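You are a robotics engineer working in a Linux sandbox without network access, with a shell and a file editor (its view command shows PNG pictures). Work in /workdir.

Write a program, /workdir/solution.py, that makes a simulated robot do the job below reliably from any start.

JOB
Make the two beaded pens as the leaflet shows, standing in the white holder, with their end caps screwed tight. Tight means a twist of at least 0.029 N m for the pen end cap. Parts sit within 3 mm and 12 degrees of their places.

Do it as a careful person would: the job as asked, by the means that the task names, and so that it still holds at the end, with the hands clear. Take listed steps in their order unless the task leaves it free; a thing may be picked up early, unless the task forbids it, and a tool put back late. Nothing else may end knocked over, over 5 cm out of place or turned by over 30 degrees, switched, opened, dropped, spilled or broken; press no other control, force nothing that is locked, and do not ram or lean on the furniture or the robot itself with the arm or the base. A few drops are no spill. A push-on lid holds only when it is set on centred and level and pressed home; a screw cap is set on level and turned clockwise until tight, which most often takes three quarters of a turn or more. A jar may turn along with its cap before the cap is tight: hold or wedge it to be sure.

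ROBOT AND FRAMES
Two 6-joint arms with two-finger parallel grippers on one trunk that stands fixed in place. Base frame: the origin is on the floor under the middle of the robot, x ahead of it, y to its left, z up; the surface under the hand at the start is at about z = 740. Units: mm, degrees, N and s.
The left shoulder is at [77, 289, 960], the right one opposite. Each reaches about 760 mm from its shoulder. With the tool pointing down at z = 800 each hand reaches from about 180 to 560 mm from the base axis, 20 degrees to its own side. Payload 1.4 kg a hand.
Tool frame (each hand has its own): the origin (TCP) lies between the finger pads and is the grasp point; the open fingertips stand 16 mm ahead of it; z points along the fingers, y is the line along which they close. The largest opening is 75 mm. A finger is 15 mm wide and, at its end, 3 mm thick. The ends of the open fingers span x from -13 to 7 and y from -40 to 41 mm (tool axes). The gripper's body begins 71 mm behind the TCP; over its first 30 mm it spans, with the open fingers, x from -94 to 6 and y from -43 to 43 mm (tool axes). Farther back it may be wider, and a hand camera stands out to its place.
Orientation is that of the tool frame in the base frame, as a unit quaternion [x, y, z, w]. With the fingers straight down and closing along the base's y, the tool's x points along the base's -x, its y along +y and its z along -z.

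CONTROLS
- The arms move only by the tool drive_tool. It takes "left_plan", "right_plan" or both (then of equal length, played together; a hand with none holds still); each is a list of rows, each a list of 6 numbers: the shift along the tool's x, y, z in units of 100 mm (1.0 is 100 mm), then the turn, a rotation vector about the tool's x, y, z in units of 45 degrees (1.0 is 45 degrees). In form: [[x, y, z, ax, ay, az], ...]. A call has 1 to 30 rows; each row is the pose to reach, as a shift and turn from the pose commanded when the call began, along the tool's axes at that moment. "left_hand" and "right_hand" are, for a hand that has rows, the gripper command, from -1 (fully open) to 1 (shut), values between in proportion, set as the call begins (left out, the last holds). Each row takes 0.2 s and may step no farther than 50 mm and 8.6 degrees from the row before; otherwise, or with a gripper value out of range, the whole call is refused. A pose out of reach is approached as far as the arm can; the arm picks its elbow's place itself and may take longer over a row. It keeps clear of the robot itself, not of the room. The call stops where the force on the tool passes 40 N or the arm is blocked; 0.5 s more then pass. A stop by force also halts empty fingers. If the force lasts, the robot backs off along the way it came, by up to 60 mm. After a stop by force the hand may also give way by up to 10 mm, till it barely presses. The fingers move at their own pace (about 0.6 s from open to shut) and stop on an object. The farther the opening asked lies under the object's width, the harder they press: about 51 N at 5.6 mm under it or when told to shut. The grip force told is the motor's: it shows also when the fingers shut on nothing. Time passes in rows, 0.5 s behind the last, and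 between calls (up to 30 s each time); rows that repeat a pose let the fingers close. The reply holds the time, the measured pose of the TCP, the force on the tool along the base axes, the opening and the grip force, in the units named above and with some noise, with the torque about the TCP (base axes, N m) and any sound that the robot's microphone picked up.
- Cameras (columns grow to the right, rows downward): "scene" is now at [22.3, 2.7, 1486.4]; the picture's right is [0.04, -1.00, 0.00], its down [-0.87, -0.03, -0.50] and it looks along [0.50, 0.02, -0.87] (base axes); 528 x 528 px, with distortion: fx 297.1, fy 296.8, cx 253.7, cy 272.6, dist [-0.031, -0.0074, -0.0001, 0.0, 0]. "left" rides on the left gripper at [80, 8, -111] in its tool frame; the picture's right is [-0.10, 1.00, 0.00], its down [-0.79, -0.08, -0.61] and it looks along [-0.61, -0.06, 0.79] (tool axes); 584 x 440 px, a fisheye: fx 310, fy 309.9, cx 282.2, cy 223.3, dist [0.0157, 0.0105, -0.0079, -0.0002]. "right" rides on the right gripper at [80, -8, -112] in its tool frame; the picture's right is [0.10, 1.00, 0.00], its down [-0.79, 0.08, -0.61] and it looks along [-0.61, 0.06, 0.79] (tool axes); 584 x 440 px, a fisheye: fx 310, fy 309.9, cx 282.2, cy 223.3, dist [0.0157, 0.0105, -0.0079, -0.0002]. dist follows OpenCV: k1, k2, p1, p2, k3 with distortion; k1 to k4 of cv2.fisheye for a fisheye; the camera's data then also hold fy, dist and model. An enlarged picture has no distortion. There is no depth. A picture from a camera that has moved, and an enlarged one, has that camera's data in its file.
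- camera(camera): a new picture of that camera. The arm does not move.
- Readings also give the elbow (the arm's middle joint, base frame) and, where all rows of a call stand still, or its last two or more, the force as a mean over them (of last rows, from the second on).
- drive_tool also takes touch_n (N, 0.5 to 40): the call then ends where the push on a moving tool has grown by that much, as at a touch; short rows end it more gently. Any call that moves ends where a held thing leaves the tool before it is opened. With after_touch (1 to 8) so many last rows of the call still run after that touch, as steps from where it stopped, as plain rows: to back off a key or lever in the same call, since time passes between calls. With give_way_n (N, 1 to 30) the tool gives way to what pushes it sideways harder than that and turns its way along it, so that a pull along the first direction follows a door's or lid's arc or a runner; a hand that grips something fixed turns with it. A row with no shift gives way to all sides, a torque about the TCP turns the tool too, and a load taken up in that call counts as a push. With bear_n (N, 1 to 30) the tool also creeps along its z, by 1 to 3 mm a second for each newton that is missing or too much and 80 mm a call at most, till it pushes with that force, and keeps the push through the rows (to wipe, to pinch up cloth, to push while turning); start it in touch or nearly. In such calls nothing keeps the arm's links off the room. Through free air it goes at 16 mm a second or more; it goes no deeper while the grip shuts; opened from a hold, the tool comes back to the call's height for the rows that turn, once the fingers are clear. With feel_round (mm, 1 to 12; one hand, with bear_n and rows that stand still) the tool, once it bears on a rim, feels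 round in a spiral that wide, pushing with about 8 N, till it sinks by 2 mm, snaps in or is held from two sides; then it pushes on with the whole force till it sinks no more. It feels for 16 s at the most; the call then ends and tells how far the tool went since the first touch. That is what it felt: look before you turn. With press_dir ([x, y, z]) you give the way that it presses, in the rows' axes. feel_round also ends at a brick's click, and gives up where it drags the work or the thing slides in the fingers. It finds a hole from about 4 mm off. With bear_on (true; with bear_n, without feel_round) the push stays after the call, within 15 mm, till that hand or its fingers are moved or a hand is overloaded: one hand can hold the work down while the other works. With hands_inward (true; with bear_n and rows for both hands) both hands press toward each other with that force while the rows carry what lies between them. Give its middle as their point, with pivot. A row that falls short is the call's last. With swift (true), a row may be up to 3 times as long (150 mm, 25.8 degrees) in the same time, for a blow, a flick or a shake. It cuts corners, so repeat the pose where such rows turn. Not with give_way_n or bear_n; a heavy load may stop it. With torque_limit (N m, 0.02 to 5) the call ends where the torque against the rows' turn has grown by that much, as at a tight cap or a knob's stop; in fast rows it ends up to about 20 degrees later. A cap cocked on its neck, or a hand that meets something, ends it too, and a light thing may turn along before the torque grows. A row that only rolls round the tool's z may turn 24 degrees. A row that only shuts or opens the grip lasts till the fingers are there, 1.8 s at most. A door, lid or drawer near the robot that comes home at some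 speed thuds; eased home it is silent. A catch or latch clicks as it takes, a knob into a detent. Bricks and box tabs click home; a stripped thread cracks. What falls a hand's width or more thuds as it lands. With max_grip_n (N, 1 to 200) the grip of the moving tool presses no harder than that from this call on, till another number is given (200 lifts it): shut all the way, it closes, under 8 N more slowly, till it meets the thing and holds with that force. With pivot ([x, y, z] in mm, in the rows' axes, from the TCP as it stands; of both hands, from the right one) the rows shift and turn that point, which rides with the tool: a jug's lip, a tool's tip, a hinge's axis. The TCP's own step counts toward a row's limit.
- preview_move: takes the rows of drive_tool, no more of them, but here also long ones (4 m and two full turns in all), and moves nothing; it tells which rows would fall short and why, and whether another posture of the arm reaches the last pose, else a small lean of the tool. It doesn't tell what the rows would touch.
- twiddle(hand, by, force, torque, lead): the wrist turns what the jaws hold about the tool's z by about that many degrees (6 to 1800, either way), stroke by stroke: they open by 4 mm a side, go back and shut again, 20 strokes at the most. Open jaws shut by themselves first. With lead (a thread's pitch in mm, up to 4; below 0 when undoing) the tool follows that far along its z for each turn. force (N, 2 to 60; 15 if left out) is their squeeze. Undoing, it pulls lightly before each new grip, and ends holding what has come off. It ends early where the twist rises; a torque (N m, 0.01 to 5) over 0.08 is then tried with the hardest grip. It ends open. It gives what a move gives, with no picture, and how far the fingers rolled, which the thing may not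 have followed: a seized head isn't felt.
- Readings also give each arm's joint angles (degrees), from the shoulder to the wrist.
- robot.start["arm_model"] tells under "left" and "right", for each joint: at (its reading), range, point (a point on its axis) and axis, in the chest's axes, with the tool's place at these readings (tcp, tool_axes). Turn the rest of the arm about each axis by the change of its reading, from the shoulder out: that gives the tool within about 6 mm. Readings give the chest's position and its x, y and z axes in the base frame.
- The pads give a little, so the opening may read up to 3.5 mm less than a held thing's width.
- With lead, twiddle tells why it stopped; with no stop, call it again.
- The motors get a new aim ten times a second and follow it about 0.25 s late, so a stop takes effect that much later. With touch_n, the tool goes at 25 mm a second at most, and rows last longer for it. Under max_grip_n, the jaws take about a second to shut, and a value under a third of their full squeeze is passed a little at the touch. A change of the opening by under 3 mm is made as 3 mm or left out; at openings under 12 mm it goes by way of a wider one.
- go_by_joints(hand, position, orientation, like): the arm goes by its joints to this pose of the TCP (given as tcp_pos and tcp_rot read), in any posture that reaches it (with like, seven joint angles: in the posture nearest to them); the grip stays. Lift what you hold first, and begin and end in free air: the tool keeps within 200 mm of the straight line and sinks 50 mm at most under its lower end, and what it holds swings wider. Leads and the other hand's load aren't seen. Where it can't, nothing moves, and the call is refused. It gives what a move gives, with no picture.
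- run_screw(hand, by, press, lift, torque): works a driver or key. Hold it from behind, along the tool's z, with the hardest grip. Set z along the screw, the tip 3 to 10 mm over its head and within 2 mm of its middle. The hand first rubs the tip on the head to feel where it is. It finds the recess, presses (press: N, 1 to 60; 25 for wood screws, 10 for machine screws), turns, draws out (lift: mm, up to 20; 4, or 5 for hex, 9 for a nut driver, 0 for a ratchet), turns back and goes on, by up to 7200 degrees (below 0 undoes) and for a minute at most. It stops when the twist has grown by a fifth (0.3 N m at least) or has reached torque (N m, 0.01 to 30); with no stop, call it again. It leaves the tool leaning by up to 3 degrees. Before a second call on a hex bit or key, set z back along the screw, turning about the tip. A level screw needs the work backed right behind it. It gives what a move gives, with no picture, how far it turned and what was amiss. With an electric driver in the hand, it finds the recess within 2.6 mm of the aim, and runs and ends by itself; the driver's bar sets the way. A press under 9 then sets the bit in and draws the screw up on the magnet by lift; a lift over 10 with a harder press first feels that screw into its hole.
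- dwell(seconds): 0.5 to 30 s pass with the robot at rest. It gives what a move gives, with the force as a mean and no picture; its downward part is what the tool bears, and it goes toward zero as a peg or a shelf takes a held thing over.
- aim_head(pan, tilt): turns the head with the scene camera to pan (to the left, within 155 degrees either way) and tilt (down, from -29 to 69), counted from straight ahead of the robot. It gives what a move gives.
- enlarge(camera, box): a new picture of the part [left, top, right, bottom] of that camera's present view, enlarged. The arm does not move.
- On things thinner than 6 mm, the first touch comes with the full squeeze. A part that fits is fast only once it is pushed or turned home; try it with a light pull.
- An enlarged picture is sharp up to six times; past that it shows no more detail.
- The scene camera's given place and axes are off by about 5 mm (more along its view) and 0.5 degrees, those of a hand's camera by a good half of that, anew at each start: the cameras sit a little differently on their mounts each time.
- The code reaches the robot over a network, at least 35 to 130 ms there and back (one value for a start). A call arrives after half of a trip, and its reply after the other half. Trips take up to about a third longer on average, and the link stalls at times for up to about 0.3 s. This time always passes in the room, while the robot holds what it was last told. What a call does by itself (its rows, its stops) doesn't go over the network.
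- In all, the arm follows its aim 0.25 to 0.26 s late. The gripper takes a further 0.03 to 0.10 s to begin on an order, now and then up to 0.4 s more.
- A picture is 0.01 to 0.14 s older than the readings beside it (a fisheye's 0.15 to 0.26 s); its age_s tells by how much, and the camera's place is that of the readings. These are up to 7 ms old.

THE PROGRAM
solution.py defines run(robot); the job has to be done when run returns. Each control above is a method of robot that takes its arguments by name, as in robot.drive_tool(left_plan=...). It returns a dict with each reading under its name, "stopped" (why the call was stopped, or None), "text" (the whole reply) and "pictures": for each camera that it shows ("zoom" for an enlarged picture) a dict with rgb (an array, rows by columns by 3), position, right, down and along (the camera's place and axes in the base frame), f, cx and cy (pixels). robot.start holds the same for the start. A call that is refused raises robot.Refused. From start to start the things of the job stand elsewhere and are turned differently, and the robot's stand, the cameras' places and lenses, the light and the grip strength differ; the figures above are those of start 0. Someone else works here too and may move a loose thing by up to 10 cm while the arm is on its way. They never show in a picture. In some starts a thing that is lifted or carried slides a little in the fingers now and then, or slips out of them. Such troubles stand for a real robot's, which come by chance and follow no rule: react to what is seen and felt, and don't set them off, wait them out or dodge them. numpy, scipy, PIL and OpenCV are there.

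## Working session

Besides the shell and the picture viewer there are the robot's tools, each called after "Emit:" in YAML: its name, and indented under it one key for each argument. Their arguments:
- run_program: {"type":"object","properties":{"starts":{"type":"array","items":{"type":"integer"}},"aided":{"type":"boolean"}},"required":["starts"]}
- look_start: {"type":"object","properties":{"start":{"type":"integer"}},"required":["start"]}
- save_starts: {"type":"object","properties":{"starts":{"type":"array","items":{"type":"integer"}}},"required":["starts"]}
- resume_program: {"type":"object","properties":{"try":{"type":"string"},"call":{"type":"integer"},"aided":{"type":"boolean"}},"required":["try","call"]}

Start 0 reads:
time_s: 0.0
left_tcp_pos: [313.7, 112.5, 970.6]
left_tcp_rot: [0.001, 1.0, -0.002, -0.003]
left_wrist_force: [0.6, -0.6, -0.6]
left_wrist_torque: [-0.02, -0.01, 0.0]
left_gripper_width: 75.1
left_grip_force: 0.1
left_joint angles: [32.1, 17.6, 0.0, 86.4, 76.1, 89.6, 31.9]
left_elbow: [145.1, 247.0, 1212.0]
right_tcp_pos: [255.2, -95.5, 1024.5]
right_tcp_rot: [-0.001, 1.0, 0.002, -0.002]
right_wrist_force: [-0.3, -0.8, 0.3]
right_wrist_torque: [-0.01, -0.02, -0.03]
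right_gripper_width: 75.1
right_grip_force: 0.0
right_joint angles: [40.3, 10.2, 0.0, 83.4, 86.5, 89.7, 40.3]
right_elbow: [111.1, -257.2, 1219.9]
chest position: [-0.1, -0.1, 960.0]
chest axes: [[1.0, 0.0, 0.0], [0.0, 1.0, 0.0], [0.0, 0.0, 1.0]]
head pan, tilt: [2.3, 60.1]
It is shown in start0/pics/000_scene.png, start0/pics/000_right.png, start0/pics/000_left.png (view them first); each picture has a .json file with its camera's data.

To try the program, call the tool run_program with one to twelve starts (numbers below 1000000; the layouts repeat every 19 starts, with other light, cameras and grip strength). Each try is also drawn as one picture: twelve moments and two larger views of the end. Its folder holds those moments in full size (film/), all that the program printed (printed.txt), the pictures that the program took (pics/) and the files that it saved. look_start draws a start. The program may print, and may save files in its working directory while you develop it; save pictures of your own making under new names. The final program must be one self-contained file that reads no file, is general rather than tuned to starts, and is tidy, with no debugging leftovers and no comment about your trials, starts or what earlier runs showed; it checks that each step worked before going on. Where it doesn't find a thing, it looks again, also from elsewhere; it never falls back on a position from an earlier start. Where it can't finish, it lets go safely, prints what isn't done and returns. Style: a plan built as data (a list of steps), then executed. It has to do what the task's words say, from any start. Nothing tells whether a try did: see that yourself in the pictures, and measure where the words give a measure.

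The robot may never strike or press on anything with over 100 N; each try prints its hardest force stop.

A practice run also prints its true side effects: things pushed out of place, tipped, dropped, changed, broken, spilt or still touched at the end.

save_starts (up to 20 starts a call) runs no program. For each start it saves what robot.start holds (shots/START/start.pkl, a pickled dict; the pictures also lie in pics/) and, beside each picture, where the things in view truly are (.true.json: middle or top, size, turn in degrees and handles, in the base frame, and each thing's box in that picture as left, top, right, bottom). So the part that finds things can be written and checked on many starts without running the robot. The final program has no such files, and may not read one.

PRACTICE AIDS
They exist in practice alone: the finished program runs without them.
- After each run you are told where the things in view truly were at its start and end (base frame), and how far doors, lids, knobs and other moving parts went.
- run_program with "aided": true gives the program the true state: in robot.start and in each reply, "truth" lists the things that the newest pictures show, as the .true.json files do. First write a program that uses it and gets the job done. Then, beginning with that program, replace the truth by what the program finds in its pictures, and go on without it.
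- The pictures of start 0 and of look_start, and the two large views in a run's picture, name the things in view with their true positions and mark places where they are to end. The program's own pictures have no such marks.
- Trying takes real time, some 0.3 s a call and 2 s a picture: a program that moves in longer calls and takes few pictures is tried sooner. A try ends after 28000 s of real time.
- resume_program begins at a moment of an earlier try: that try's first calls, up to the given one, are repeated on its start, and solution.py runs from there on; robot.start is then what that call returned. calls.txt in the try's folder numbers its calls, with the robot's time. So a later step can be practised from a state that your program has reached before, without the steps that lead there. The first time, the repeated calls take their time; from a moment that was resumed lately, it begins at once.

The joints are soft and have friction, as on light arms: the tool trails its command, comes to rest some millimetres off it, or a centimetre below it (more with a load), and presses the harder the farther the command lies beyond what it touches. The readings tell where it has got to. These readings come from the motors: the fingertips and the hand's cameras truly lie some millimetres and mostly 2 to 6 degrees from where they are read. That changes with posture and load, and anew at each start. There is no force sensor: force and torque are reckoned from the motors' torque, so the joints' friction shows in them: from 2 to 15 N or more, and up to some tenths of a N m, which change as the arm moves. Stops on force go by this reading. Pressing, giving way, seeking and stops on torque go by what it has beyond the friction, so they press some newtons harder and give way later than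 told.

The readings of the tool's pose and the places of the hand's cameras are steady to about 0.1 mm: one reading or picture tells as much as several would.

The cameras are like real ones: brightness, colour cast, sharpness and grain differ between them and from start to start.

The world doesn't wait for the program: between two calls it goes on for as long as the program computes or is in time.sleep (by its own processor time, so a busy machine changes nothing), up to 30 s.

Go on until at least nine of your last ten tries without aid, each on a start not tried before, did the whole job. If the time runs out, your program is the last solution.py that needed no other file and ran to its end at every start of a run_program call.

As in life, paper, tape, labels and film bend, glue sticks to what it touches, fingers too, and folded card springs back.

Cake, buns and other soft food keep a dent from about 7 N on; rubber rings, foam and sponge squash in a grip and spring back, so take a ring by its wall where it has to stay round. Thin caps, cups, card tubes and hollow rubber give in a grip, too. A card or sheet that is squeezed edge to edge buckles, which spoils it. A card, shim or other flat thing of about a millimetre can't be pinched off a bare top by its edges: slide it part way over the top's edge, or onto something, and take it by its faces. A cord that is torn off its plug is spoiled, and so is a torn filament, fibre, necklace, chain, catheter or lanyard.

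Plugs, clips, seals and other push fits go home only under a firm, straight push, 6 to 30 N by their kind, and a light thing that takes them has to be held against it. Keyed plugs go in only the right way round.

```bash
cd /workdir; ls -laR . | head -50; cat start0/pics/*.json; nproc; free -g; python3 -V
```

```text
.:
total 16
drwxr-xr-x  4 agent agent 4096 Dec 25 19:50 .
drwxr-xr-x 22 root  root  4096 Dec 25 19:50 ..
drwxr-xr-x  2 agent agent 4096 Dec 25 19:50 pics
drwxr-xr-x  3 agent agent 4096 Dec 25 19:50 start0

./pics:
total 8
drwxr-xr-x 2 agent agent 4096 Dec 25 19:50 .
drwxr-xr-x 4 agent agent 4096 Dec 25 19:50 ..

./start0:
total 12
drwxr-xr-x 3 agent agent 4096 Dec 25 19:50 .
drwxr-xr-x 4 agent agent 4096 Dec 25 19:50 ..
drwxr-xr-x 2 agent agent 4096 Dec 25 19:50 pics

./start0/pics:
total 1072
drwxr-xr-x 2 agent agent   4096 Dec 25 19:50 .
drwxr-xr-x 3 agent agent   4096 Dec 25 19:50 ..
-rw-r--r-- 1 agent agent    273 Jan  1  1970 000_left.json
-rw-r--r-- 1 agent agent 334053 Jan  1  1970 000_left.png
-rw-r--r-- 1 agent agent    274 Jan  1  1970 000_right.json
-rw-r--r-- 1 agent agent 356324 Jan  1  1970 000_right.png
-rw-r--r-- 1 agent agent    268 Jan  1  1970 000_scene.json
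-rw-r--r-- 1 agent agent 382050 Jan  1  1970 000_scene.png
{"position": [233.4, 120.9, 1082.7], "right": [0.0999, 0.995, -0.0054], "down": [0.7897, -0.076, 0.6088], "along": [0.6054, -0.0649, -0.7933], "f": 310.0, "cx": 282.2, "cy": 223.3, "fy": 309.9, "dist": [0.0157, 0.0105, -0.0079, -0.0002], "model": "fisheye", "age_s": 0.242}{"position": [175.7, -104.2, 1135.3], "right": [-0.0981, 0.9951, 0.0043], "down": [0.7892, 0.0751, 0.6095], "along": [0.6062, 0.0632, -0.7928], "f": 310.0, "cx": 282.2, "cy": 223.3, "fy": 309.9, "dist": [0.0157, 0.0105, -0.0079, -0.0002], "model": "fisheye", "age_s": 0.225}{"position": [22.3, 2.7, 1486.4], "right": [0.0394, -0.9992, 0.0], "down": [-0.8661, -0.0341, -0.4987], "along": [0.4983, 0.0196, -0.8668], "f": 297.1, "cx": 253.7, "cy": 272.6, "fy": 296.8, "dist": [-0.031, -0.0074, -0.0001, 0.0, 0], "model": "radial", "age_s": 0.03}2
               total        used        free      shared  buff/cache   available
Mem:               3           0           3           0           0           3
Swap:              0           0           0
Python 3.13.15
```

View /workdir/start0/pics/000_scene.png

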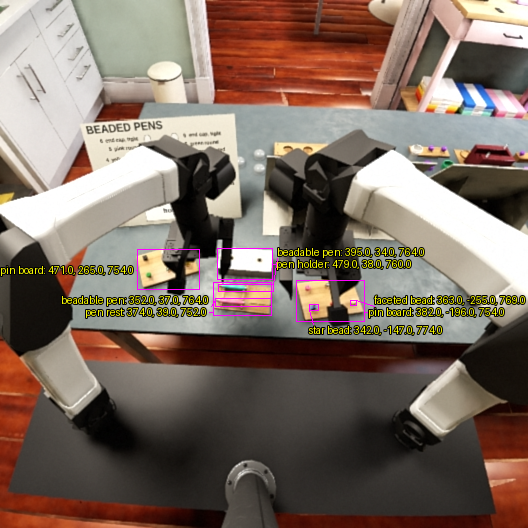

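View /workdir/start0/pics/000_left.png

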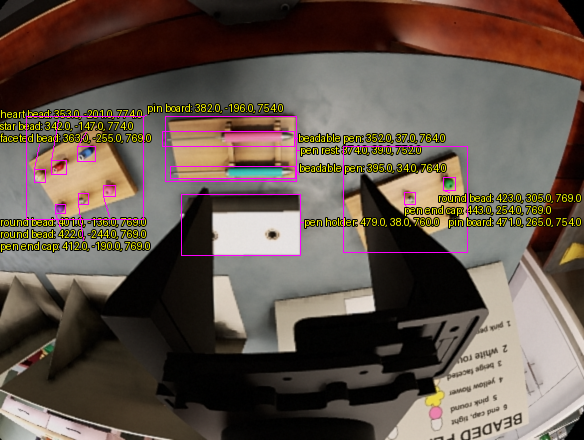

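View /workdir/start0/pics/000_right.png

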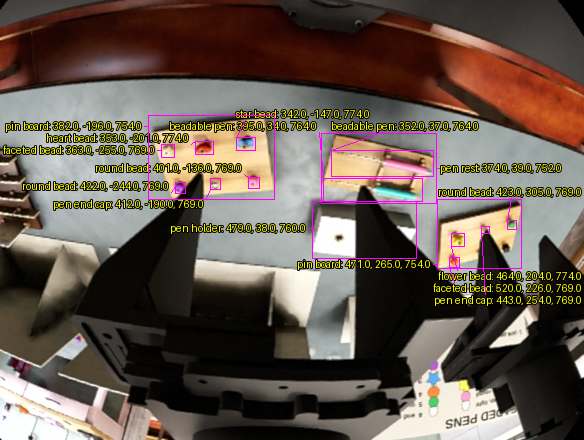

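Emit:
save_starts:
  starts: [0,1,2,3,4,5,6,7,8,9,10,11,12,13,14,15,16,17,18]

```text
shots/0: start.pkl, pics/000_scene.true.json, pics/000_right.true.json, pics/000_left.true.json
shots/1: start.pkl, pics/000_scene.true.json, pics/000_right.true.json, pics/000_left.true.json
shots/2: start.pkl, pics/000_scene.true.json, pics/000_right.true.json, pics/000_left.true.json
shots/3: start.pkl, pics/000_scene.true.json, pics/000_right.true.json, pics/000_left.true.json
shots/4: start.pkl, pics/000_scene.true.json, pics/000_right.true.json, pics/000_left.true.json
shots/5: start.pkl, pics/000_scene.true.json, pics/000_right.true.json, pics/000_left.true.json
shots/6: start.pkl, pics/000_scene.true.json, pics/000_right.true.json, pics/000_left.true.json
shots/7: start.pkl, pics/000_scene.true.json, pics/000_right.true.json, pics/000_left.true.json
shots/8: start.pkl, pics/000_scene.true.json, pics/000_right.true.json, pics/000_left.true.json
shots/9: start.pkl, pics/000_scene.true.json, pics/000_right.true.json, pics/000_left.true.json
shots/10: start.pkl, pics/000_scene.true.json, pics/000_right.true.json, pics/000_left.true.json
shots/11: start.pkl, pics/000_scene.true.json, pics/000_right.true.json, pics/000_left.true.json
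shots/12: start.pkl, pics/000_scene.true.json, pics/000_right.true.json, pics/000_left.true.json
shots/13: start.pkl, pics/000_scene.true.json, pics/000_right.true.json, pics/000_left.true.json
shots/14: start.pkl, pics/000_scene.true.json, pics/000_right.true.json, pics/000_left.true.json
shots/15: start.pkl, pics/000_scene.true.json, pics/000_right.true.json, pics/000_left.true.json
shots/16: start.pkl, pics/000_scene.true.json, pics/000_right.true.json, pics/000_left.true.json
shots/17: start.pkl, pics/000_scene.true.json, pics/000_right.true.json, pics/000_left.true.json
shots/18: start.pkl, pics/000_scene.true.json, pics/000_right.true.json, pics/000_left.true.json
```

Emit:
look_start:
  start: 1

```text
time_s: 0.0
left_tcp_pos: [252.5, 473.1, 975.3]
left_tcp_rot: [-0.004, 1.0, 0.006, -0.003]
left_wrist_force: [0.2, -0.4, 0.5]
left_wrist_torque: [0.01, -0.03, 0.04]
left_gripper_width: 75.0
left_grip_force: 0.0
left_joint angles: [-35.8, 4.5, 0.0, 101.0, 74.3, 90.7, -35.3]
left_elbow: [93.2, 323.9, 1222.9]
right_tcp_pos: [316.3, -107.3, 970.2]
right_tcp_rot: [-0.002, 1.0, -0.001, 0.001]
right_wrist_force: [0.1, 0.5, 0.2]
right_wrist_torque: [-0.01, 0.02, 0.03]
right_gripper_width: 75.0
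right_grip_force: 0.0
right_joint angles: [32.8, 18.7, 0.0, 85.0, 76.3, 90.1, 32.6]
right_elbow: [147.9, -243.0, 1209.9]
chest position: [0.1, 0.1, 960.2]
chest axes: [[1.0, 0.0, 0.0], [0.0, 1.0, 0.0], [0.0, 0.0, 1.0]]
head pan, tilt: [-0.8, 51.5]
pictures: runs/002_start1/pics/000_scene.png, runs/002_start1/pics/000_right.png, runs/002_start1/pics/000_left.png
```

```bash
cd /workdir; ls -R shots/0 runs; cat shots/0/pics/000_scene.true.json; echo; cat shots/0/pics/000_right.true.json; echo; python3 -c "
import pickle
d=pickle.load(open('shots/0/start.pkl','rb'))
for k,v in d.items():
    if k=='pictures':
        for c,p in v.items(): print(c,{a:(b if a!='rgb' else b.shape) for a,b in p.items()})
    else: print(k,repr(v))
"; pip list 2>/dev/null
```

```text
runs:
002_start1

runs/002_start1:
pics

runs/002_start1/pics:
000_left.json
000_left.png
000_right.json
000_right.png
000_scene.json
000_scene.png

shots/0:
pics
start.pkl

shots/0/pics:
000_left.json
000_left.png
000_left.true.json
000_right.json
000_right.png
000_right.true.json
000_scene.json
000_scene.png
000_scene.true.json
{"time_s": 0.0, "things": [{"name": "pen holder", "centre": [479.0, 38.0, 760.0], "size": [150.0, 70.0, 40.0], "yaw": 88.0, "tilt": 0, "foot_top_z": [740.0, 780.0], "box": [217, 248, 272, 279]}, {"name": "beadable pen", "centre": [352.0, 37.0, 764.0], "size": [12.0, 12.0, 152.0], "yaw": -94.0, "tilt": 90, "foot_top_z": [758.0, 770.0], "box": [215, 298, 271, 306]}, {"name": "faceted bead", "centre": [363.0, -255.0, 769.0], "size": [16.0, 16.0, 14.0], "yaw": -79.0, "tilt": 0, "foot_top_z": [762.0, 776.0], "box": [350, 300, 356, 305]}, {"name": "flower bead", "centre": [464.0, 204.0, 774.0], "size": [22.0, 8.0, 24.0], "yaw": -68.0, "tilt": 0, "foot_top_z": [762.0, 786.0]}, {"name": "round bead",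 "centre": [401.0, -136.0, 769.0], "size": [15.0, 15.0, 14.0], "yaw": -79.0, "tilt": 0, "foot_top_z": [762.0, 776.0]}, {"name": "beadable pen", "centre": [395.0, 34.0, 764.0], "size": [12.0, 12.0, 152.0], "yaw": -94.0, "tilt": 90, "foot_top_z": [758.0, 770.0], "box": [218, 284, 273, 291]}, {"name": "round bead", "centre": [422.0, -244.0, 769.0], "size": [15.0, 15.0, 14.0], "yaw": -79.0, "tilt": 0, "foot_top_z": [762.0, 776.0]}, {"name": "star bead", "centre": [342.0, -147.0, 774.0], "size": [23.0, 8.0, 24.0], "yaw": -79.0, "tilt": 0, "foot_top_z": [762.0, 786.0], "box": [309, 304, 318, 310]}, {"name": "faceted bead", "centre": [520.0, 226.0, 769.0], "size": [16.0, 16.0, 14.0], "yaw": -68.0, "tilt": 0, "foot_top_z": [762.0, 776.0]}, {"name": "round bead", "centre": [423.0, 305.0, 769.0], "size": [15.0, 15.0, 14.0], "yaw": -68.0, "tilt": 0, "foot_top_z": [762.0, 776.0]}, {"name": "pen end cap", "centre": [443.0, 254.0, 769.0], "size": [12.0, 12.0, 14.0], "yaw": -68.0, "tilt": 0, "foot_top_z": [762.0, 775.0]}, {"name": "pen end cap", "centre": [412.0, -190.0, 769.0], "size": [12.0, 12.0, 14.0], "yaw": -79.0, "tilt": 0, "foot_top_z": [762.0, 775.0]}, {"name": "pen rest", "centre": [374.0, 39.0, 752.0], "size": [150.0, 80.0, 24.0], "yaw": -94.0, "tilt": 0, "foot_top_z": [740.0, 764.0], "box": [213, 282, 271, 315]}, {"name": "heart bead", "centre": [353.0, -201.0, 774.0], "size": [23.0, 8.0, 24.0], "yaw": -79.0, "tilt": 0, "foot_top_z": [762.0, 786.0]}, {"name": "pin board", "centre": [471.0, 265.0, 754.0], "size": [160.0, 110.0, 27.0], "yaw": -68.0, "tilt": 0, "foot_top_z": [740.0, 767.0], "box": [137, 249, 199, 289]}, {"name": "pin board", "centre": [382.0, -196.0, 754.0], "size": [160.0, 110.0, 27.0], "yaw": -79.0, "tilt": 0, "foot_top_z": [740.0, 767.0], "box": [296, 280,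 364, 321]}]}
{"time_s": 0.0, "things": [{"name": "pen holder", "centre": [479.0, 38.0, 760.0], "size": [150.0, 70.0, 40.0], "yaw": 88.0, "tilt": 0, "foot_top_z": [740.0, 780.0], "box": [312, 201, 416, 258]}, {"name": "beadable pen", "centre": [352.0, 37.0, 764.0], "size": [12.0, 12.0, 152.0], "yaw": -94.0, "tilt": 90, "foot_top_z": [758.0, 770.0], "box": [331, 150, 433, 176]}, {"name": "faceted bead", "centre": [363.0, -255.0, 769.0], "size": [16.0, 16.0, 14.0], "yaw": -79.0, "tilt": 0, "foot_top_z": [762.0, 776.0], "box": [161, 144, 174, 157]}, {"name": "flower bead", "centre": [464.0, 204.0, 774.0], "size": [22.0, 8.0, 24.0], "yaw": -68.0, "tilt": 0, "foot_top_z": [762.0, 786.0], "box": [451, 233, 464, 246]}, {"name": "round bead", "centre": [401.0, -136.0, 769.0], "size": [15.0, 15.0, 14.0], "yaw": -79.0, "tilt": 0, "foot_top_z": [762.0, 776.0], "box": [248, 177, 259, 188]}, {"name": "beadable pen", "centre": [395.0, 34.0, 764.0], "size": [12.0, 12.0, 152.0], "yaw": -94.0, "tilt": 90, "foot_top_z": [758.0, 770.0], "box": [323, 178, 422, 201]}, {"name": "round bead", "centre": [422.0, -244.0, 769.0], "size": [15.0, 15.0, 14.0], "yaw": -79.0, "tilt": 0, "foot_top_z": [762.0, 776.0], "box": [175, 182, 185, 193]}, {"name": "star bead", "centre": [342.0, -147.0, 774.0], "size": [23.0, 8.0, 24.0], "yaw": -79.0, "tilt": 0, "foot_top_z": [762.0, 786.0], "box": [236, 137, 255, 150]}, {"name": "faceted bead", "centre": [520.0, 226.0, 769.0], "size": [16.0, 16.0, 14.0], "yaw": -68.0, "tilt": 0, "foot_top_z": [762.0, 776.0], "box": [449, 257, 459, 267]}, {"name": "round bead", "centre": [423.0, 305.0, 769.0], "size": [15.0, 15.0, 14.0], "yaw": -68.0, "tilt": 0, "foot_top_z": [762.0, 776.0], "box": [507, 220, 516, 229]}, {"name": "pen end cap", "centre": [443.0, 254.0, 769.0], "size":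 [12.0, 12.0, 14.0], "yaw": -68.0, "tilt": 0, "foot_top_z": [762.0, 775.0], "box": [481, 226, 489, 233]}, {"name": "pen end cap", "centre": [412.0, -190.0, 769.0], "size": [12.0, 12.0, 14.0], "yaw": -79.0, "tilt": 0, "foot_top_z": [762.0, 775.0], "box": [210, 178, 220, 189]}, {"name": "pen rest", "centre": [374.0, 39.0, 752.0], "size": [150.0, 80.0, 24.0], "yaw": -94.0, "tilt": 0, "foot_top_z": [740.0, 764.0], "box": [321, 133, 436, 203]}, {"name": "heart bead", "centre": [353.0, -201.0, 774.0], "size": [23.0, 8.0, 24.0], "yaw": -79.0, "tilt": 0, "foot_top_z": [762.0, 786.0], "box": [195, 141, 213, 154]}, {"name": "pin board", "centre": [471.0, 265.0, 754.0], "size": [160.0, 110.0, 27.0], "yaw": -68.0, "tilt": 0, "foot_top_z": [740.0, 767.0], "box": [437, 199, 521, 268]}, {"name": "pin board", "centre": [382.0, -196.0, 754.0], "size": [160.0, 110.0, 27.0], "yaw": -79.0, "tilt": 0, "foot_top_z": [740.0, 767.0], "box": [148, 115, 274, 199]}]}
stopped None
text 'time_s: 0.0\nleft_tcp_pos: [313.7, 112.5, 970.6]\nleft_tcp_rot: [0.001, 1.0, -0.002, -0.003]\nleft_wrist_force: [0.6, -0.6, -0.6]\nleft_wrist_torque: [-0.02, -0.01, 0.0]\nleft_gripper_width: 75.1\nleft_grip_force: 0.1\nleft_joint angles: [32.1, 17.6, 0.0, 86.4, 76.1, 89.6, 31.9]\nleft_elbow: [145.1, 247.0, 1212.0]\nright_tcp_pos: [255.2, -95.5, 1024.5]\nright_tcp_rot: [-0.001, 1.0, 0.002, -0.002]\nright_wrist_force: [-0.3, -0.8, 0.3]\nright_wrist_torque: [-0.01, -0.02, -0.03]\nright_gripper_width: 75.1\nright_grip_force: 0.0\nright_joint angles: [40.3, 10.2, 0.0, 83.4, 86.5, 89.7, 40.3]\nright_elbow: [111.1, -257.2, 1219.9]\nchest position: [-0.1, -0.1, 960.0]\nchest axes: [[1.0, 0.0, 0.0], [0.0, 1.0, 0.0], [0.0, 0.0, 1.0]]\nhead pan, tilt: [2.3, 60.1]'
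time_s 0.0
left_tcp_pos [313.7, 112.5, 970.6]
left_tcp_rot [0.001, 1.0, -0.002, -0.003]
left_wrist_force [0.6, -0.6, -0.6]
left_wrist_torque [-0.02, -0.01, 0.0]
left_gripper_width 75.1
left_grip_force 0.1
left_joint angles [32.1, 17.6, 0.0, 86.4, 76.1, 89.6, 31.9]
left_elbow [145.1, 247.0, 1212.0]
right_tcp_pos [255.2, -95.5, 1024.5]
right_tcp_rot [-0.001, 1.0, 0.002, -0.002]
right_wrist_force [-0.3, -0.8, 0.3]
right_wrist_torque [-0.01, -0.02, -0.03]
right_gripper_width 75.1
right_grip_force 0.0
right_joint angles [40.3, 10.2, 0.0, 83.4, 86.5, 89.7, 40.3]
right_elbow [111.1, -257.2, 1219.9]
chest position [-0.1, -0.1, 960.0]
chest axes [[1.0, 0.0, 0.0], [0.0, 1.0, 0.0], [0.0, 0.0, 1.0]]
head pan, tilt [2.3, 60.1]
scene {'position': array([  22.3,    2.7, 1486.4]), 'right': array([ 0.0394, -0.9992,  0.    ]), 'down': array([-0.8661, -0.0341, -0.4987]), 'along': array([ 0.4983,  0.0196, -0.8668]), 'f': 297.1, 'cx': 253.7, 'cy': 272.6, 'fy': 296.8, 'dist': array([-0.031 , -0.0074, -0.0001,  0.    ,  0.    ]), 'model': 'radial', 'age_s': 0.03, 'rgb': (528, 528, 3)}
right {'position': array([ 175.7, -104.2, 1135.3]), 'right': array([-0.0981,  0.9951,  0.0043]), 'down': array([0.7892, 0.0751, 0.6095]), 'along': array([ 0.6062,  0.0632, -0.7928]), 'f': 310.0, 'cx': 282.2, 'cy': 223.3, 'fy': 309.9, 'dist': array([ 0.0157,  0.0105, -0.0079, -0.0002]), 'model': 'fisheye', 'age_s': 0.225, 'rgb': (440, 584, 3)}
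left {'position': array([ 233.4,  120.9, 1082.7]), 'right': array([ 0.0999,  0.995 , -0.0054]), 'down': array([ 0.7897, -0.076 ,  0.6088]), 'along': array([ 0.6054, -0.0649, -0.7933]), 'f': 310.0, 'cx': 282.2, 'cy': 223.3, 'fy': 309.9, 'dist': array([ 0.0157,  0.0105, -0.0079, -0.0002]), 'model': 'fisheye', 'age_s': 0.242, 'rgb': (440, 584, 3)}
arm_model {'left': {'at': [32.08, 17.62, 0.0, 86.35, 76.1, 89.64, 31.94], 'range': [[-148.0, 173.0], [-88.0, 118.0], [0.0, 0.0], [2.0, 175.0], [-88.0, 88.0], [2.0, 178.0], [-118.0, 118.0]], 'point': [[60.0, 300.0, -40.9], [76.9, 289.4, 0.0], [76.9, 289.4, 0.0], [144.7, 246.9, 251.6], [358.4, 113.0, 250.7], [391.8, 92.1, 176.6], [358.2, 112.9, 141.4]], 'axis': [[0.0, 0.0, -1.0], [0.531, 0.8474, 0.0], [0.0, 0.0, 0.0], [0.531, 0.8474, 0.0], [0.531, 0.8474, 0.0], [0.8474, -0.531, -0.0014], [0.0045, 0.0045, 1.0]], 'slides': [False, False, False, False, False, False, False], 'tcp': [313.6, 112.4, 10.6], 'tool_axes': [[-1.0, 0.0024, 0.0045], [0.0024, 1.0, -0.0046], [-0.0045, -0.0045, -1.0]]}, 'right': {'at': [40.35, 10.17, 0.0, 83.39, 86.45, 89.68, 40.29], 'range': [[-148.0, 173.0], [-88.0, 118.0], [0.0, 0.0], [2.0, 175.0], [-88.0, 88.0], [2.0, 178.0], [-118.0, 118.0]], 'point': [[60.0, -300.0, -40.9], [75.2, -287.0, 0.0], [75.2, -287.0, 0.0], [110.7, -256.9, 259.9], [299.9, -96.1, 304.6], [330.1, -70.6, 230.5], [299.8, -96.0, 195.3]], 'axis': [[0.0, 0.0, 1.0], [-0.6474, 0.7621, 0.0], [0.0, 0.0, 0.0], [-0.6474, 0.7621, 0.0], [-0.6474, 0.7621, 0.0], [-0.7621, -0.6474, 0.0001], [-0.0037, 0.0042, -1.0]], 'slides': [False, False, False, False, False, False, False], 'tcp': [255.3, -95.5, 64.4], 'tool_axes': [[-1.0, -0.001, 0.0037], [-0.001, 1.0, 0.0042], [-0.0037, 0.0042, -1.0]]}}
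```

View /workdir/runs/002_start1/pics/000_scene.png

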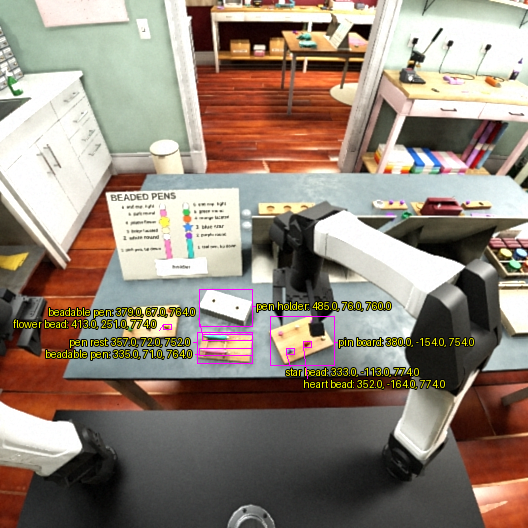

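```bash
cd /workdir; python3 -c "
import json,pickle
import numpy as np
for s in range(19):
    t=json.load(open(f'shots/{s}/pics/000_scene.true.json'))['things']
    d=pickle.load(open(f'shots/{s}/start.pkl','rb'))
    print('START',s,d['left_tcp_pos'],d['right_tcp_pos'],d['head pan, tilt'],d['left_joint angles'],d['right_joint angles'])
    for x in sorted(t,key=lambda x:(x['name'],x['centre'][1])): print('   ',x['name'],x['centre'],x['size'],x['yaw'],x['tilt'],x['foot_top_z'])
" | head -150
python3 -c "
from PIL import Image
ims=[Image.open(f'/workdir/shots/{s}/pics/000_scene.png') for s in range(19)]
for k in range(2):
    M=Image.new('RGB',(528*4,340*3))
    for i,im in enumerate(ims[k*12:(k+1)*12]): M.paste(im.crop((0,80,528,420)),((i%4)*528,(i//4)*340))
    M.save(f'/tmp/m{k}.png')
"
```

```text
START 0 [313.7, 112.5, 970.6] [255.2, -95.5, 1024.5] [2.3, 60.1] [32.1, 17.6, 0.0, 86.4, 76.1, 89.6, 31.9] [40.3, 10.2, 0.0, 83.4, 86.5, 89.7, 40.3]
    beadable pen [395.0, 34.0, 764.0] [12.0, 12.0, 152.0] -94.0 90 [758.0, 770.0]
    beadable pen [352.0, 37.0, 764.0] [12.0, 12.0, 152.0] -94.0 90 [758.0, 770.0]
    faceted bead [363.0, -255.0, 769.0] [16.0, 16.0, 14.0] -79.0 0 [762.0, 776.0]
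    faceted bead [520.0, 226.0, 769.0] [16.0, 16.0, 14.0] -68.0 0 [762.0, 776.0]
    flower bead [464.0, 204.0, 774.0] [22.0, 8.0, 24.0] -68.0 0 [762.0, 786.0]
    heart bead [353.0, -201.0, 774.0] [23.0, 8.0, 24.0] -79.0 0 [762.0, 786.0]
    pen end cap [412.0, -190.0, 769.0] [12.0, 12.0, 14.0] -79.0 0 [762.0, 775.0]
    pen end cap [443.0, 254.0, 769.0] [12.0, 12.0, 14.0] -68.0 0 [762.0, 775.0]
    pen holder [479.0, 38.0, 760.0] [150.0, 70.0, 40.0] 88.0 0 [740.0, 780.0]
    pen rest [374.0, 39.0, 752.0] [150.0, 80.0, 24.0] -94.0 0 [740.0, 764.0]
    pin board [382.0, -196.0, 754.0] [160.0, 110.0, 27.0] -79.0 0 [740.0, 767.0]
    pin board [471.0, 265.0, 754.0] [160.0, 110.0, 27.0] -68.0 0 [740.0, 767.0]
    round bead [422.0, -244.0, 769.0] [15.0, 15.0, 14.0] -79.0 0 [762.0, 776.0]
    round bead [401.0, -136.0, 769.0] [15.0, 15.0, 14.0] -79.0 0 [762.0, 776.0]
    round bead [423.0, 305.0, 769.0] [15.0, 15.0, 14.0] -68.0 0 [762.0, 776.0]
    star bead [342.0, -147.0, 774.0] [23.0, 8.0, 24.0] -79.0 0 [762.0, 786.0]
START 1 [252.5, 473.1, 975.3] [316.3, -107.3, 970.2] [-0.8, 51.5] [-35.8, 4.5, 0.0, 101.0, 74.3, 90.7, -35.3] [32.8, 18.7, 0.0, 85.0, 76.3, 90.1, 32.6]
    beadable pen [379.0, 67.0, 764.0] [12.0, 12.0, 152.0] -96.0 90 [758.0, 770.0]
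    beadable pen [335.0, 71.0, 764.0] [12.0, 12.0, 152.0] -96.0 90 [758.0, 770.0]
    faceted bead [372.0, -216.0, 769.0] [16.0, 16.0, 14.0] -69.0 0 [762.0, 776.0]
    faceted bead [473.0, 253.0, 769.0] [16.0, 16.0, 14.0] -87.0 0 [762.0, 776.0]
    flower bead [413.0, 251.0, 774.0] [22.0, 8.0, 24.0] -87.0 0 [762.0, 786.0]
    heart bead [352.0, -164.0, 774.0] [23.0, 8.0, 24.0] -69.0 0 [762.0, 786.0]
    pen end cap [408.0, -143.0, 769.0] [12.0, 12.0, 14.0] -69.0 0 [762.0, 775.0]
    pen end cap [410.0, 305.0, 769.0] [12.0, 12.0, 14.0] -87.0 0 [762.0, 775.0]
    pen holder [485.0, 76.0, 760.0] [150.0, 70.0, 40.0] -110.0 0 [740.0, 780.0]
    pen rest [357.0, 72.0, 752.0] [150.0, 80.0, 24.0] -96.0 0 [740.0, 764.0]
    pin board [380.0, -154.0, 754.0] [160.0, 110.0, 27.0] -69.0 0 [740.0, 767.0]
    round bead [428.0, -194.0, 769.0] [15.0, 15.0, 14.0] -69.0 0 [762.0, 776.0]
    round bead [389.0, -92.0, 769.0] [15.0, 15.0, 14.0] -69.0 0 [762.0, 776.0]
    round bead [470.0, 308.0, 769.0] [15.0, 15.0, 14.0] -87.0 0 [762.0, 776.0]
    round bead [407.0, 360.0, 769.0] [15.0, 15.0, 14.0] -87.0 0 [762.0, 776.0]
    star bead [333.0, -113.0, 774.0] [23.0, 8.0, 24.0] -69.0 0 [762.0, 786.0]
START 2 [252.1, 480.5, 970.2] [274.0, -450.9, 969.1] [7.9, 61.7] [-37.1, 5.2, 0.0, 101.5, 73.0, 90.5, -37.1] [-29.9, 5.5, 0.0, 101.4, 72.7, 90.8, -29.7]
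    beadable pen [344.0, 128.0, 764.0] [12.0, 12.0, 152.0] -83.0 90 [758.0, 770.0]
    beadable pen [387.0, 133.0, 764.0] [12.0, 12.0, 152.0] -83.0 90 [758.0, 770.0]
    faceted bead [376.0, -201.0, 769.0] [16.0, 16.0, 14.0] -120.0 0 [762.0, 776.0]
    faceted bead [557.0, 258.0, 769.0] [16.0, 16.0, 14.0] -69.0 0 [762.0, 776.0]
    flower bead [500.0, 238.0, 774.0] [22.0, 8.0, 24.0] -69.0 0 [762.0, 786.0]
    long divider [430.0, -620.0, 764.0] [199.0, 4.0, 24.0] -90.0 0 [752.0, 776.0]
    pen end cap [455.0, -183.0, 769.0] [12.0, 12.0, 14.0] -120.0 0 [762.0, 775.0]
    pen end cap [481.0, 289.0, 769.0] [12.0, 12.0, 14.0] -69.0 0 [762.0, 775.0]
    pen holder [488.0, 78.0, 760.0] [150.0, 70.0, 40.0] 78.0 0 [740.0, 780.0]
    round bead [428.0, -231.0, 769.0] [15.0, 15.0, 14.0] -120.0 0 [762.0, 776.0]
    round bead [483.0, -136.0, 769.0] [15.0, 15.0, 14.0] -120.0 0 [762.0, 776.0]
    round bead [537.0, 310.0, 769.0] [15.0, 15.0, 14.0] -69.0 0 [762.0, 776.0]
    round bead [462.0, 340.0, 769.0] [15.0, 15.0, 14.0] -69.0 0 [762.0, 776.0]
    short divider [390.0, -620.0, 764.0] [175.0, 4.0, 24.0] -90.0 0 [752.0, 776.0]
    short divider [470.0, -620.0, 764.0] [175.0, 4.0, 24.0] -90.0 0 [752.0, 776.0]
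    star bead [431.0, -106.0, 774.0] [23.0, 8.0, 24.0] -120.0 0 [762.0, 786.0]
START 3 [309.4, 122.6, 999.9] [303.4, -134.7, 1001.3] [4.6, 59.3] [31.1, 16.0, 0.0, 81.8, 82.3, 89.7, 30.8] [29.8, 14.0, 0.0, 84.2, 82.7, 89.8, 29.6]
    beadable pen [391.0, 55.0, 764.0] [12.0, 12.0, 152.0] -99.0 90 [758.0, 770.0]
    beadable pen [347.0, 62.0, 764.0] [12.0, 12.0, 152.0] -99.0 90 [758.0, 770.0]
    faceted bead [359.0, -258.0, 769.0] [16.0, 16.0, 14.0] -80.0 0 [762.0, 776.0]
    faceted bead [450.0, 225.0, 769.0] [16.0, 16.0, 14.0] -77.0 0 [762.0, 776.0]
    flower bead [392.0, 212.0, 774.0] [22.0, 8.0, 24.0] -77.0 0 [762.0, 786.0]
    heart bead [349.0, -204.0, 774.0] [23.0, 8.0, 24.0] -80.0 0 [762.0, 786.0]
    pen end cap [408.0, -193.0, 769.0] [12.0, 12.0, 14.0] -80.0 0 [762.0, 775.0]
    pen end cap [379.0, 265.0, 769.0] [12.0, 12.0, 14.0] -77.0 0 [762.0, 775.0]
    pen holder [518.0, 49.0, 760.0] [150.0, 70.0, 40.0] -111.0 0 [740.0, 780.0]
    pen rest [370.0, 62.0, 752.0] [150.0, 80.0, 24.0] -99.0 0 [740.0, 764.0]
    pin board [378.0, -198.0, 754.0] [160.0, 110.0, 27.0] -80.0 0 [740.0, 767.0]
    round bead [418.0, -247.0, 769.0] [15.0, 15.0, 14.0] -80.0 0 [762.0, 776.0]
    round bead [398.0, -139.0, 769.0] [15.0, 15.0, 14.0] -80.0 0 [762.0, 776.0]
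    round bead [438.0, 278.0, 769.0] [15.0, 15.0, 14.0] -77.0 0 [762.0, 776.0]
    round bead [367.0, 318.0, 769.0] [15.0, 15.0, 14.0] -77.0 0 [762.0, 776.0]
    star bead [339.0, -150.0, 774.0] [23.0, 8.0, 24.0] -80.0 0 [762.0, 786.0]
START 4 [286.3, 428.5, 969.0] [231.6, -496.6, 969.3] [-0.2, 64.4] [-24.9, 6.1, 0.0, 100.8, 73.3, 90.9, -24.8] [-42.0, 4.1, 0.0, 102.8, 72.8, 90.6, -42.0]
    beadable pen [362.0, -42.0, 764.0] [12.0, 12.0, 152.0] -86.0 90 [758.0, 770.0]
    beadable pen [406.0, -39.0, 764.0] [12.0, 12.0, 152.0] -86.0 90 [758.0, 770.0]
    cube bead [526.0, 241.0, 768.0] [12.0, 12.0, 12.0] -95.0 0 [762.0, 774.0]
    faceted bead [534.0, -331.0, 769.0] [16.0, 16.0, 14.0] -84.0 0 [762.0, 776.0]
    faceted bead [517.0, 131.0, 769.0] [16.0, 16.0, 14.0] -95.0 0 [762.0, 776.0]
    flower bead [458.0, 137.0, 774.0] [22.0, 8.0, 24.0] -95.0 0 [762.0, 786.0]
    pen end cap [588.0, -270.0, 769.0] [12.0, 12.0, 14.0] -84.0 0 [762.0, 775.0]
    pen end cap [462.0, 191.0, 769.0] [12.0, 12.0, 14.0] -95.0 0 [762.0, 775.0]
    pen holder [544.0, -31.0, 760.0] [150.0, 70.0, 40.0] 109.0 0 [740.0, 780.0]
    pin board [492.0, 189.0, 754.0] [160.0, 110.0, 27.0] -95.0 0 [740.0, 767.0]
    round bead [594.0, -325.0, 769.0] [15.0, 15.0, 14.0] -84.0 0 [762.0, 776.0]
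    round bead [582.0, -215.0, 769.0] [15.0, 15.0, 14.0] -84.0 0 [762.0, 776.0]
    round bead [522.0, 186.0, 769.0] [15.0, 15.0, 14.0] -95.0 0 [762.0, 776.0]
    round bead [467.0, 246.0, 769.0] [15.0, 15.0, 14.0] -95.0 0 [762.0, 776.0]
    short divider [440.0, -720.0, 764.0] [175.0, 4.0, 24.0] -90.0 0 [752.0, 776.0]
    star bead [522.0, -222.0, 774.0] [23.0, 8.0, 24.0] -84.0 0 [762.0, 786.0]
START 5 [315.7, 107.2, 970.8] [342.3, -195.3, 970.0] [2.6, 59.2] [32.6, 18.4, 0.0, 85.3, 76.1, 89.6, 32.4] [17.7, 15.8, 0.0, 88.8, 75.7, 89.7, 17.7]
    beadable pen [399.0, -9.0, 764.0] [12.0, 12.0, 152.0] -101.0 90 [758.0, 770.0]
    beadable pen [356.0, -1.0, 764.0] [12.0, 12.0, 152.0] -101.0 90 [758.0, 770.0]
    faceted bead [455.0, -262.0, 769.0] [16.0, 16.0, 14.0] -89.0 0 [762.0, 776.0]
    faceted bead [533.0, 267.0, 769.0] [16.0, 16.0, 14.0] -91.0 0 [762.0, 776.0]
    flower bead [473.0, 268.0, 774.0] [22.0, 8.0, 24.0] -91.0 0 [762.0, 786.0]
    heart bead [453.0, -207.0, 774.0] [23.0, 8.0, 24.0] -89.0 0 [762.0, 786.0]
    pen end cap [513.0, -205.0, 769.0] [12.0, 12.0, 14.0] -89.0 0 [762.0, 775.0]
    pen end cap [474.0, 323.0, 769.0] [12.0, 12.0, 14.0] -91.0 0 [762.0, 775.0]
    pen holder [509.0, 40.0, 760.0] [150.0, 70.0, 40.0] 113.0 0 [740.0, 780.0]
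    pen rest [378.0, -2.0, 752.0] [150.0, 80.0, 24.0] -101.0 0 [740.0, 764.0]
    pin board [483.0, -206.0, 754.0] [160.0, 110.0, 27.0] -89.0 0 [740.0, 767.0]
    round bead [515.0, -260.0, 769.0] [15.0, 15.0, 14.0] -89.0 0 [762.0, 776.0]
    round bead [512.0, -150.0, 769.0] [15.0, 15.0, 14.0] -89.0 0 [762.0, 776.0]
    round bead [534.0, 322.0, 769.0] [15.0, 15.0, 14.0] -91.0 0 [762.0, 776.0]
    round bead [475.0, 378.0, 769.0] [15.0, 15.0, 14.0] -91.0 0 [762.0, 776.0]
    star bead [452.0, -152.0, 774.0] [23.0, 8.0, 24.0] -89.0 0 [762.0, 786.0]
START 6 [310.5, 126.4, 970.6] [308.4, -126.6, 970.4] [-4.1, 62.0] [30.7, 15.2, 0.0, 89.4, 75.2, 90.3, 30.7] [30.6, 14.8, 0.0, 90.0, 75.1, 89.8, 30.4]
    beadable pen [344.0, 32.0, 764.0] [12.0, 12.0, 152.0] -150.0 90 [758.0, 770.0]
    beadable pen [322.0, 70.0, 764.0] [12.0, 12.0, 152.0] -150.0 90 [758.0, 770.0]
    capsule leaflet [404.0, -361.0, 873.0] [420.0, 193.0, 265.0] 45.0 0 [740.0, 1005.0]
    faceted bead [317.0, -117.0, 769.0] [16.0, 16.0, 14.0] -138.0 0 [762.0, 776.0]
    faceted bead [595.0, 128.0, 769.0] [16.0, 16.0, 14.0] -144.0 0 [762.0, 776.0]
    flower bead [560.0, 177.0, 774.0] [22.0, 8.0, 24.0] -144.0 0 [762.0, 786.0]
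    heart bead [358.0, -81.0, 774.0] [23.0, 8.0, 24.0] -138.0 0 [762.0, 786.0]
    pen end cap [398.0, -126.0, 769.0] [12.0, 12.0, 14.0] -138.0 0 [762.0, 775.0]
    pen end cap [604.0, 209.0, 769.0] [12.0, 12.0, 14.0] -144.0 0 [762.0, 775.0]
    pen holder [517.0, 18.0, 760.0] [150.0, 70.0, 40.0] 133.0 0 [740.0, 780.0]
    pen rest [336.0, 52.0, 752.0] [150.0, 80.0, 24.0] -150.0 0 [740.0, 764.0]
    pin board [378.0, -103.0, 754.0] [160.0, 110.0, 27.0] -138.0 0 [740.0, 767.0]
    round bead [357.0, -162.0, 769.0] [15.0, 15.0, 14.0] -138.0 0 [762.0, 776.0]
    round bead [439.0, -89.0, 769.0] [15.0, 15.0, 14.0] -138.0 0 [762.0, 776.0]
    round bead [639.0, 161.0, 769.0] [15.0, 15.0, 14.0] -144.0 0 [762.0, 776.0]
    star bead [399.0, -44.0, 774.0] [23.0, 8.0, 24.0] -138.0 0 [762.0, 786.0]
START 7 [260.4, 468.1, 992.3] [301.6, -140.9, 1016.8] [11.8, 56.9] [-34.1, 4.7, 0.0, 96.9, 77.8, 90.7, -34.1] [29.0, 12.9, 0.0, 81.8, 85.6, 89.7, 28.8]
    beadable pen [384.0, 36.0, 764.0] [12.0, 12.0, 152.0] -73.0 90 [758.0, 770.0]
    beadable pen [426.0, 49.0, 764.0] [12.0, 12.0, 152.0] -73.0 90 [758.0, 770.0]
    faceted bead [450.0, -205.0, 769.0] [16.0, 16.0, 14.0] -112.0 0 [762.0, 776.0]
    faceted bead [600.0, 275.0, 769.0] [16.0, 16.0, 14.0] -68.0 0 [762.0, 776.0]
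    flower bead [544.0, 253.0, 774.0] [22.0, 8.0, 24.0] -68.0 0 [762.0, 786.0]
    heart bead [470.0, -154.0, 774.0] [23.0, 8.0, 24.0] -112.0 0 [762.0, 786.0]
    pen end cap [526.0, -176.0, 769.0] [12.0, 12.0, 14.0] -112.0 0 [762.0, 775.0]
    pen end cap [524.0, 304.0, 769.0] [12.0, 12.0, 14.0] -68.0 0 [762.0, 775.0]
    pen holder [564.0, 39.0, 760.0] [150.0, 70.0, 40.0] -75.0 0 [740.0, 780.0]
    pen rest [404.0, 45.0, 752.0] [150.0, 80.0, 24.0] -73.0 0 [740.0, 764.0]
    pin board [498.0, -165.0, 754.0] [160.0, 110.0, 27.0] -112.0 0 [740.0, 767.0]
    round bead [505.0, -227.0, 769.0] [15.0, 15.0, 14.0] -112.0 0 [762.0, 776.0]
    round bead [546.0, -125.0, 769.0] [15.0, 15.0, 14.0] -112.0 0 [762.0, 776.0]
    round bead [580.0, 326.0, 769.0] [15.0, 15.0, 14.0] -68.0 0 [762.0, 776.0]
    round bead [504.0, 355.0, 769.0] [15.0, 15.0, 14.0] -68.0 0 [762.0, 776.0]
    star bead [490.0, -103.0, 774.0] [23.0, 8.0, 24.0] -112.0 0 [762.0, 786.0]
START 8 [284.7, 430.8, 1013.2] [234.8, -491.9, 1029.5] [2.9, 63.9] [-25.5, 5.8, 0.0, 91.0, 82.8, 90.8, -25.5] [-40.9, 4.5, 0.0, 88.6, 86.3, 90.7, -40.7]
    beadable pen [385.0, 13.0, 764.0] [12.0, 12.0, 152.0] -79.0 90 [758.0, 770.0]
    beadable pen [428.0, 22.0, 764.0] [12.0, 12.0, 152.0] -79.0 90 [758.0, 770.0]
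    cube bead [496.0, 288.0, 768.0] [12.0, 12.0, 12.0] -100.0 0 [762.0, 774.0]
    faceted bead [459.0, -286.0, 769.0] [16.0, 16.0, 14.0] -89.0 0 [762.0, 776.0]
    faceted bead [478.0, 179.0, 769.0] [16.0, 16.0, 14.0] -100.0 0 [762.0, 776.0]
    flower bead [419.0, 190.0, 774.0] [22.0, 8.0, 24.0] -100.0 0 [762.0, 786.0]
    pen end cap [518.0, -230.0, 769.0] [12.0, 12.0, 14.0] -89.0 0 [762.0, 775.0]
    pen end cap [428.0, 243.0, 769.0] [12.0, 12.0, 14.0] -100.0 0 [762.0, 775.0]
    pen holder [551.0, -87.0, 760.0] [150.0, 70.0, 40.0] -8.0 0 [740.0, 780.0]
    pin board [457.0, 238.0, 754.0] [160.0, 110.0, 27.0] -100.0 0 [740.0, 767.0]
    round bead [519.0, -285.0, 769.0] [15.0, 15.0, 14.0] -89.0 0 [762.0, 776.0]
    round bead [517.0, -175.0, 769.0] [15.0, 15.0, 14.0] -89.0 0 [762.0, 776.0]
    round bead [487.0, 233.0, 769.0] [15.0, 15.0, 14.0] -100.0 0 [762.0, 776.0]Traceback (most recent call last):
  File "<string>", line 8, in <module>
    for x in sorted(t,key=lambda x:(x['name'],x['centre'][1])): print('   ',x['name'],x['centre'],x['size'],x['yaw'],x['tilt'],x['foot_top_z'])
                                                                ~~~~~^^^^^^^^^^^^^^^^^^^^^^^^^^^^^^^^^^^^^^^^^^^^^^^^^^^^^^^^^^^^^^^^^^^^^^^^^^
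BrokenPipeError: [Errno 32] Broken pipe
```

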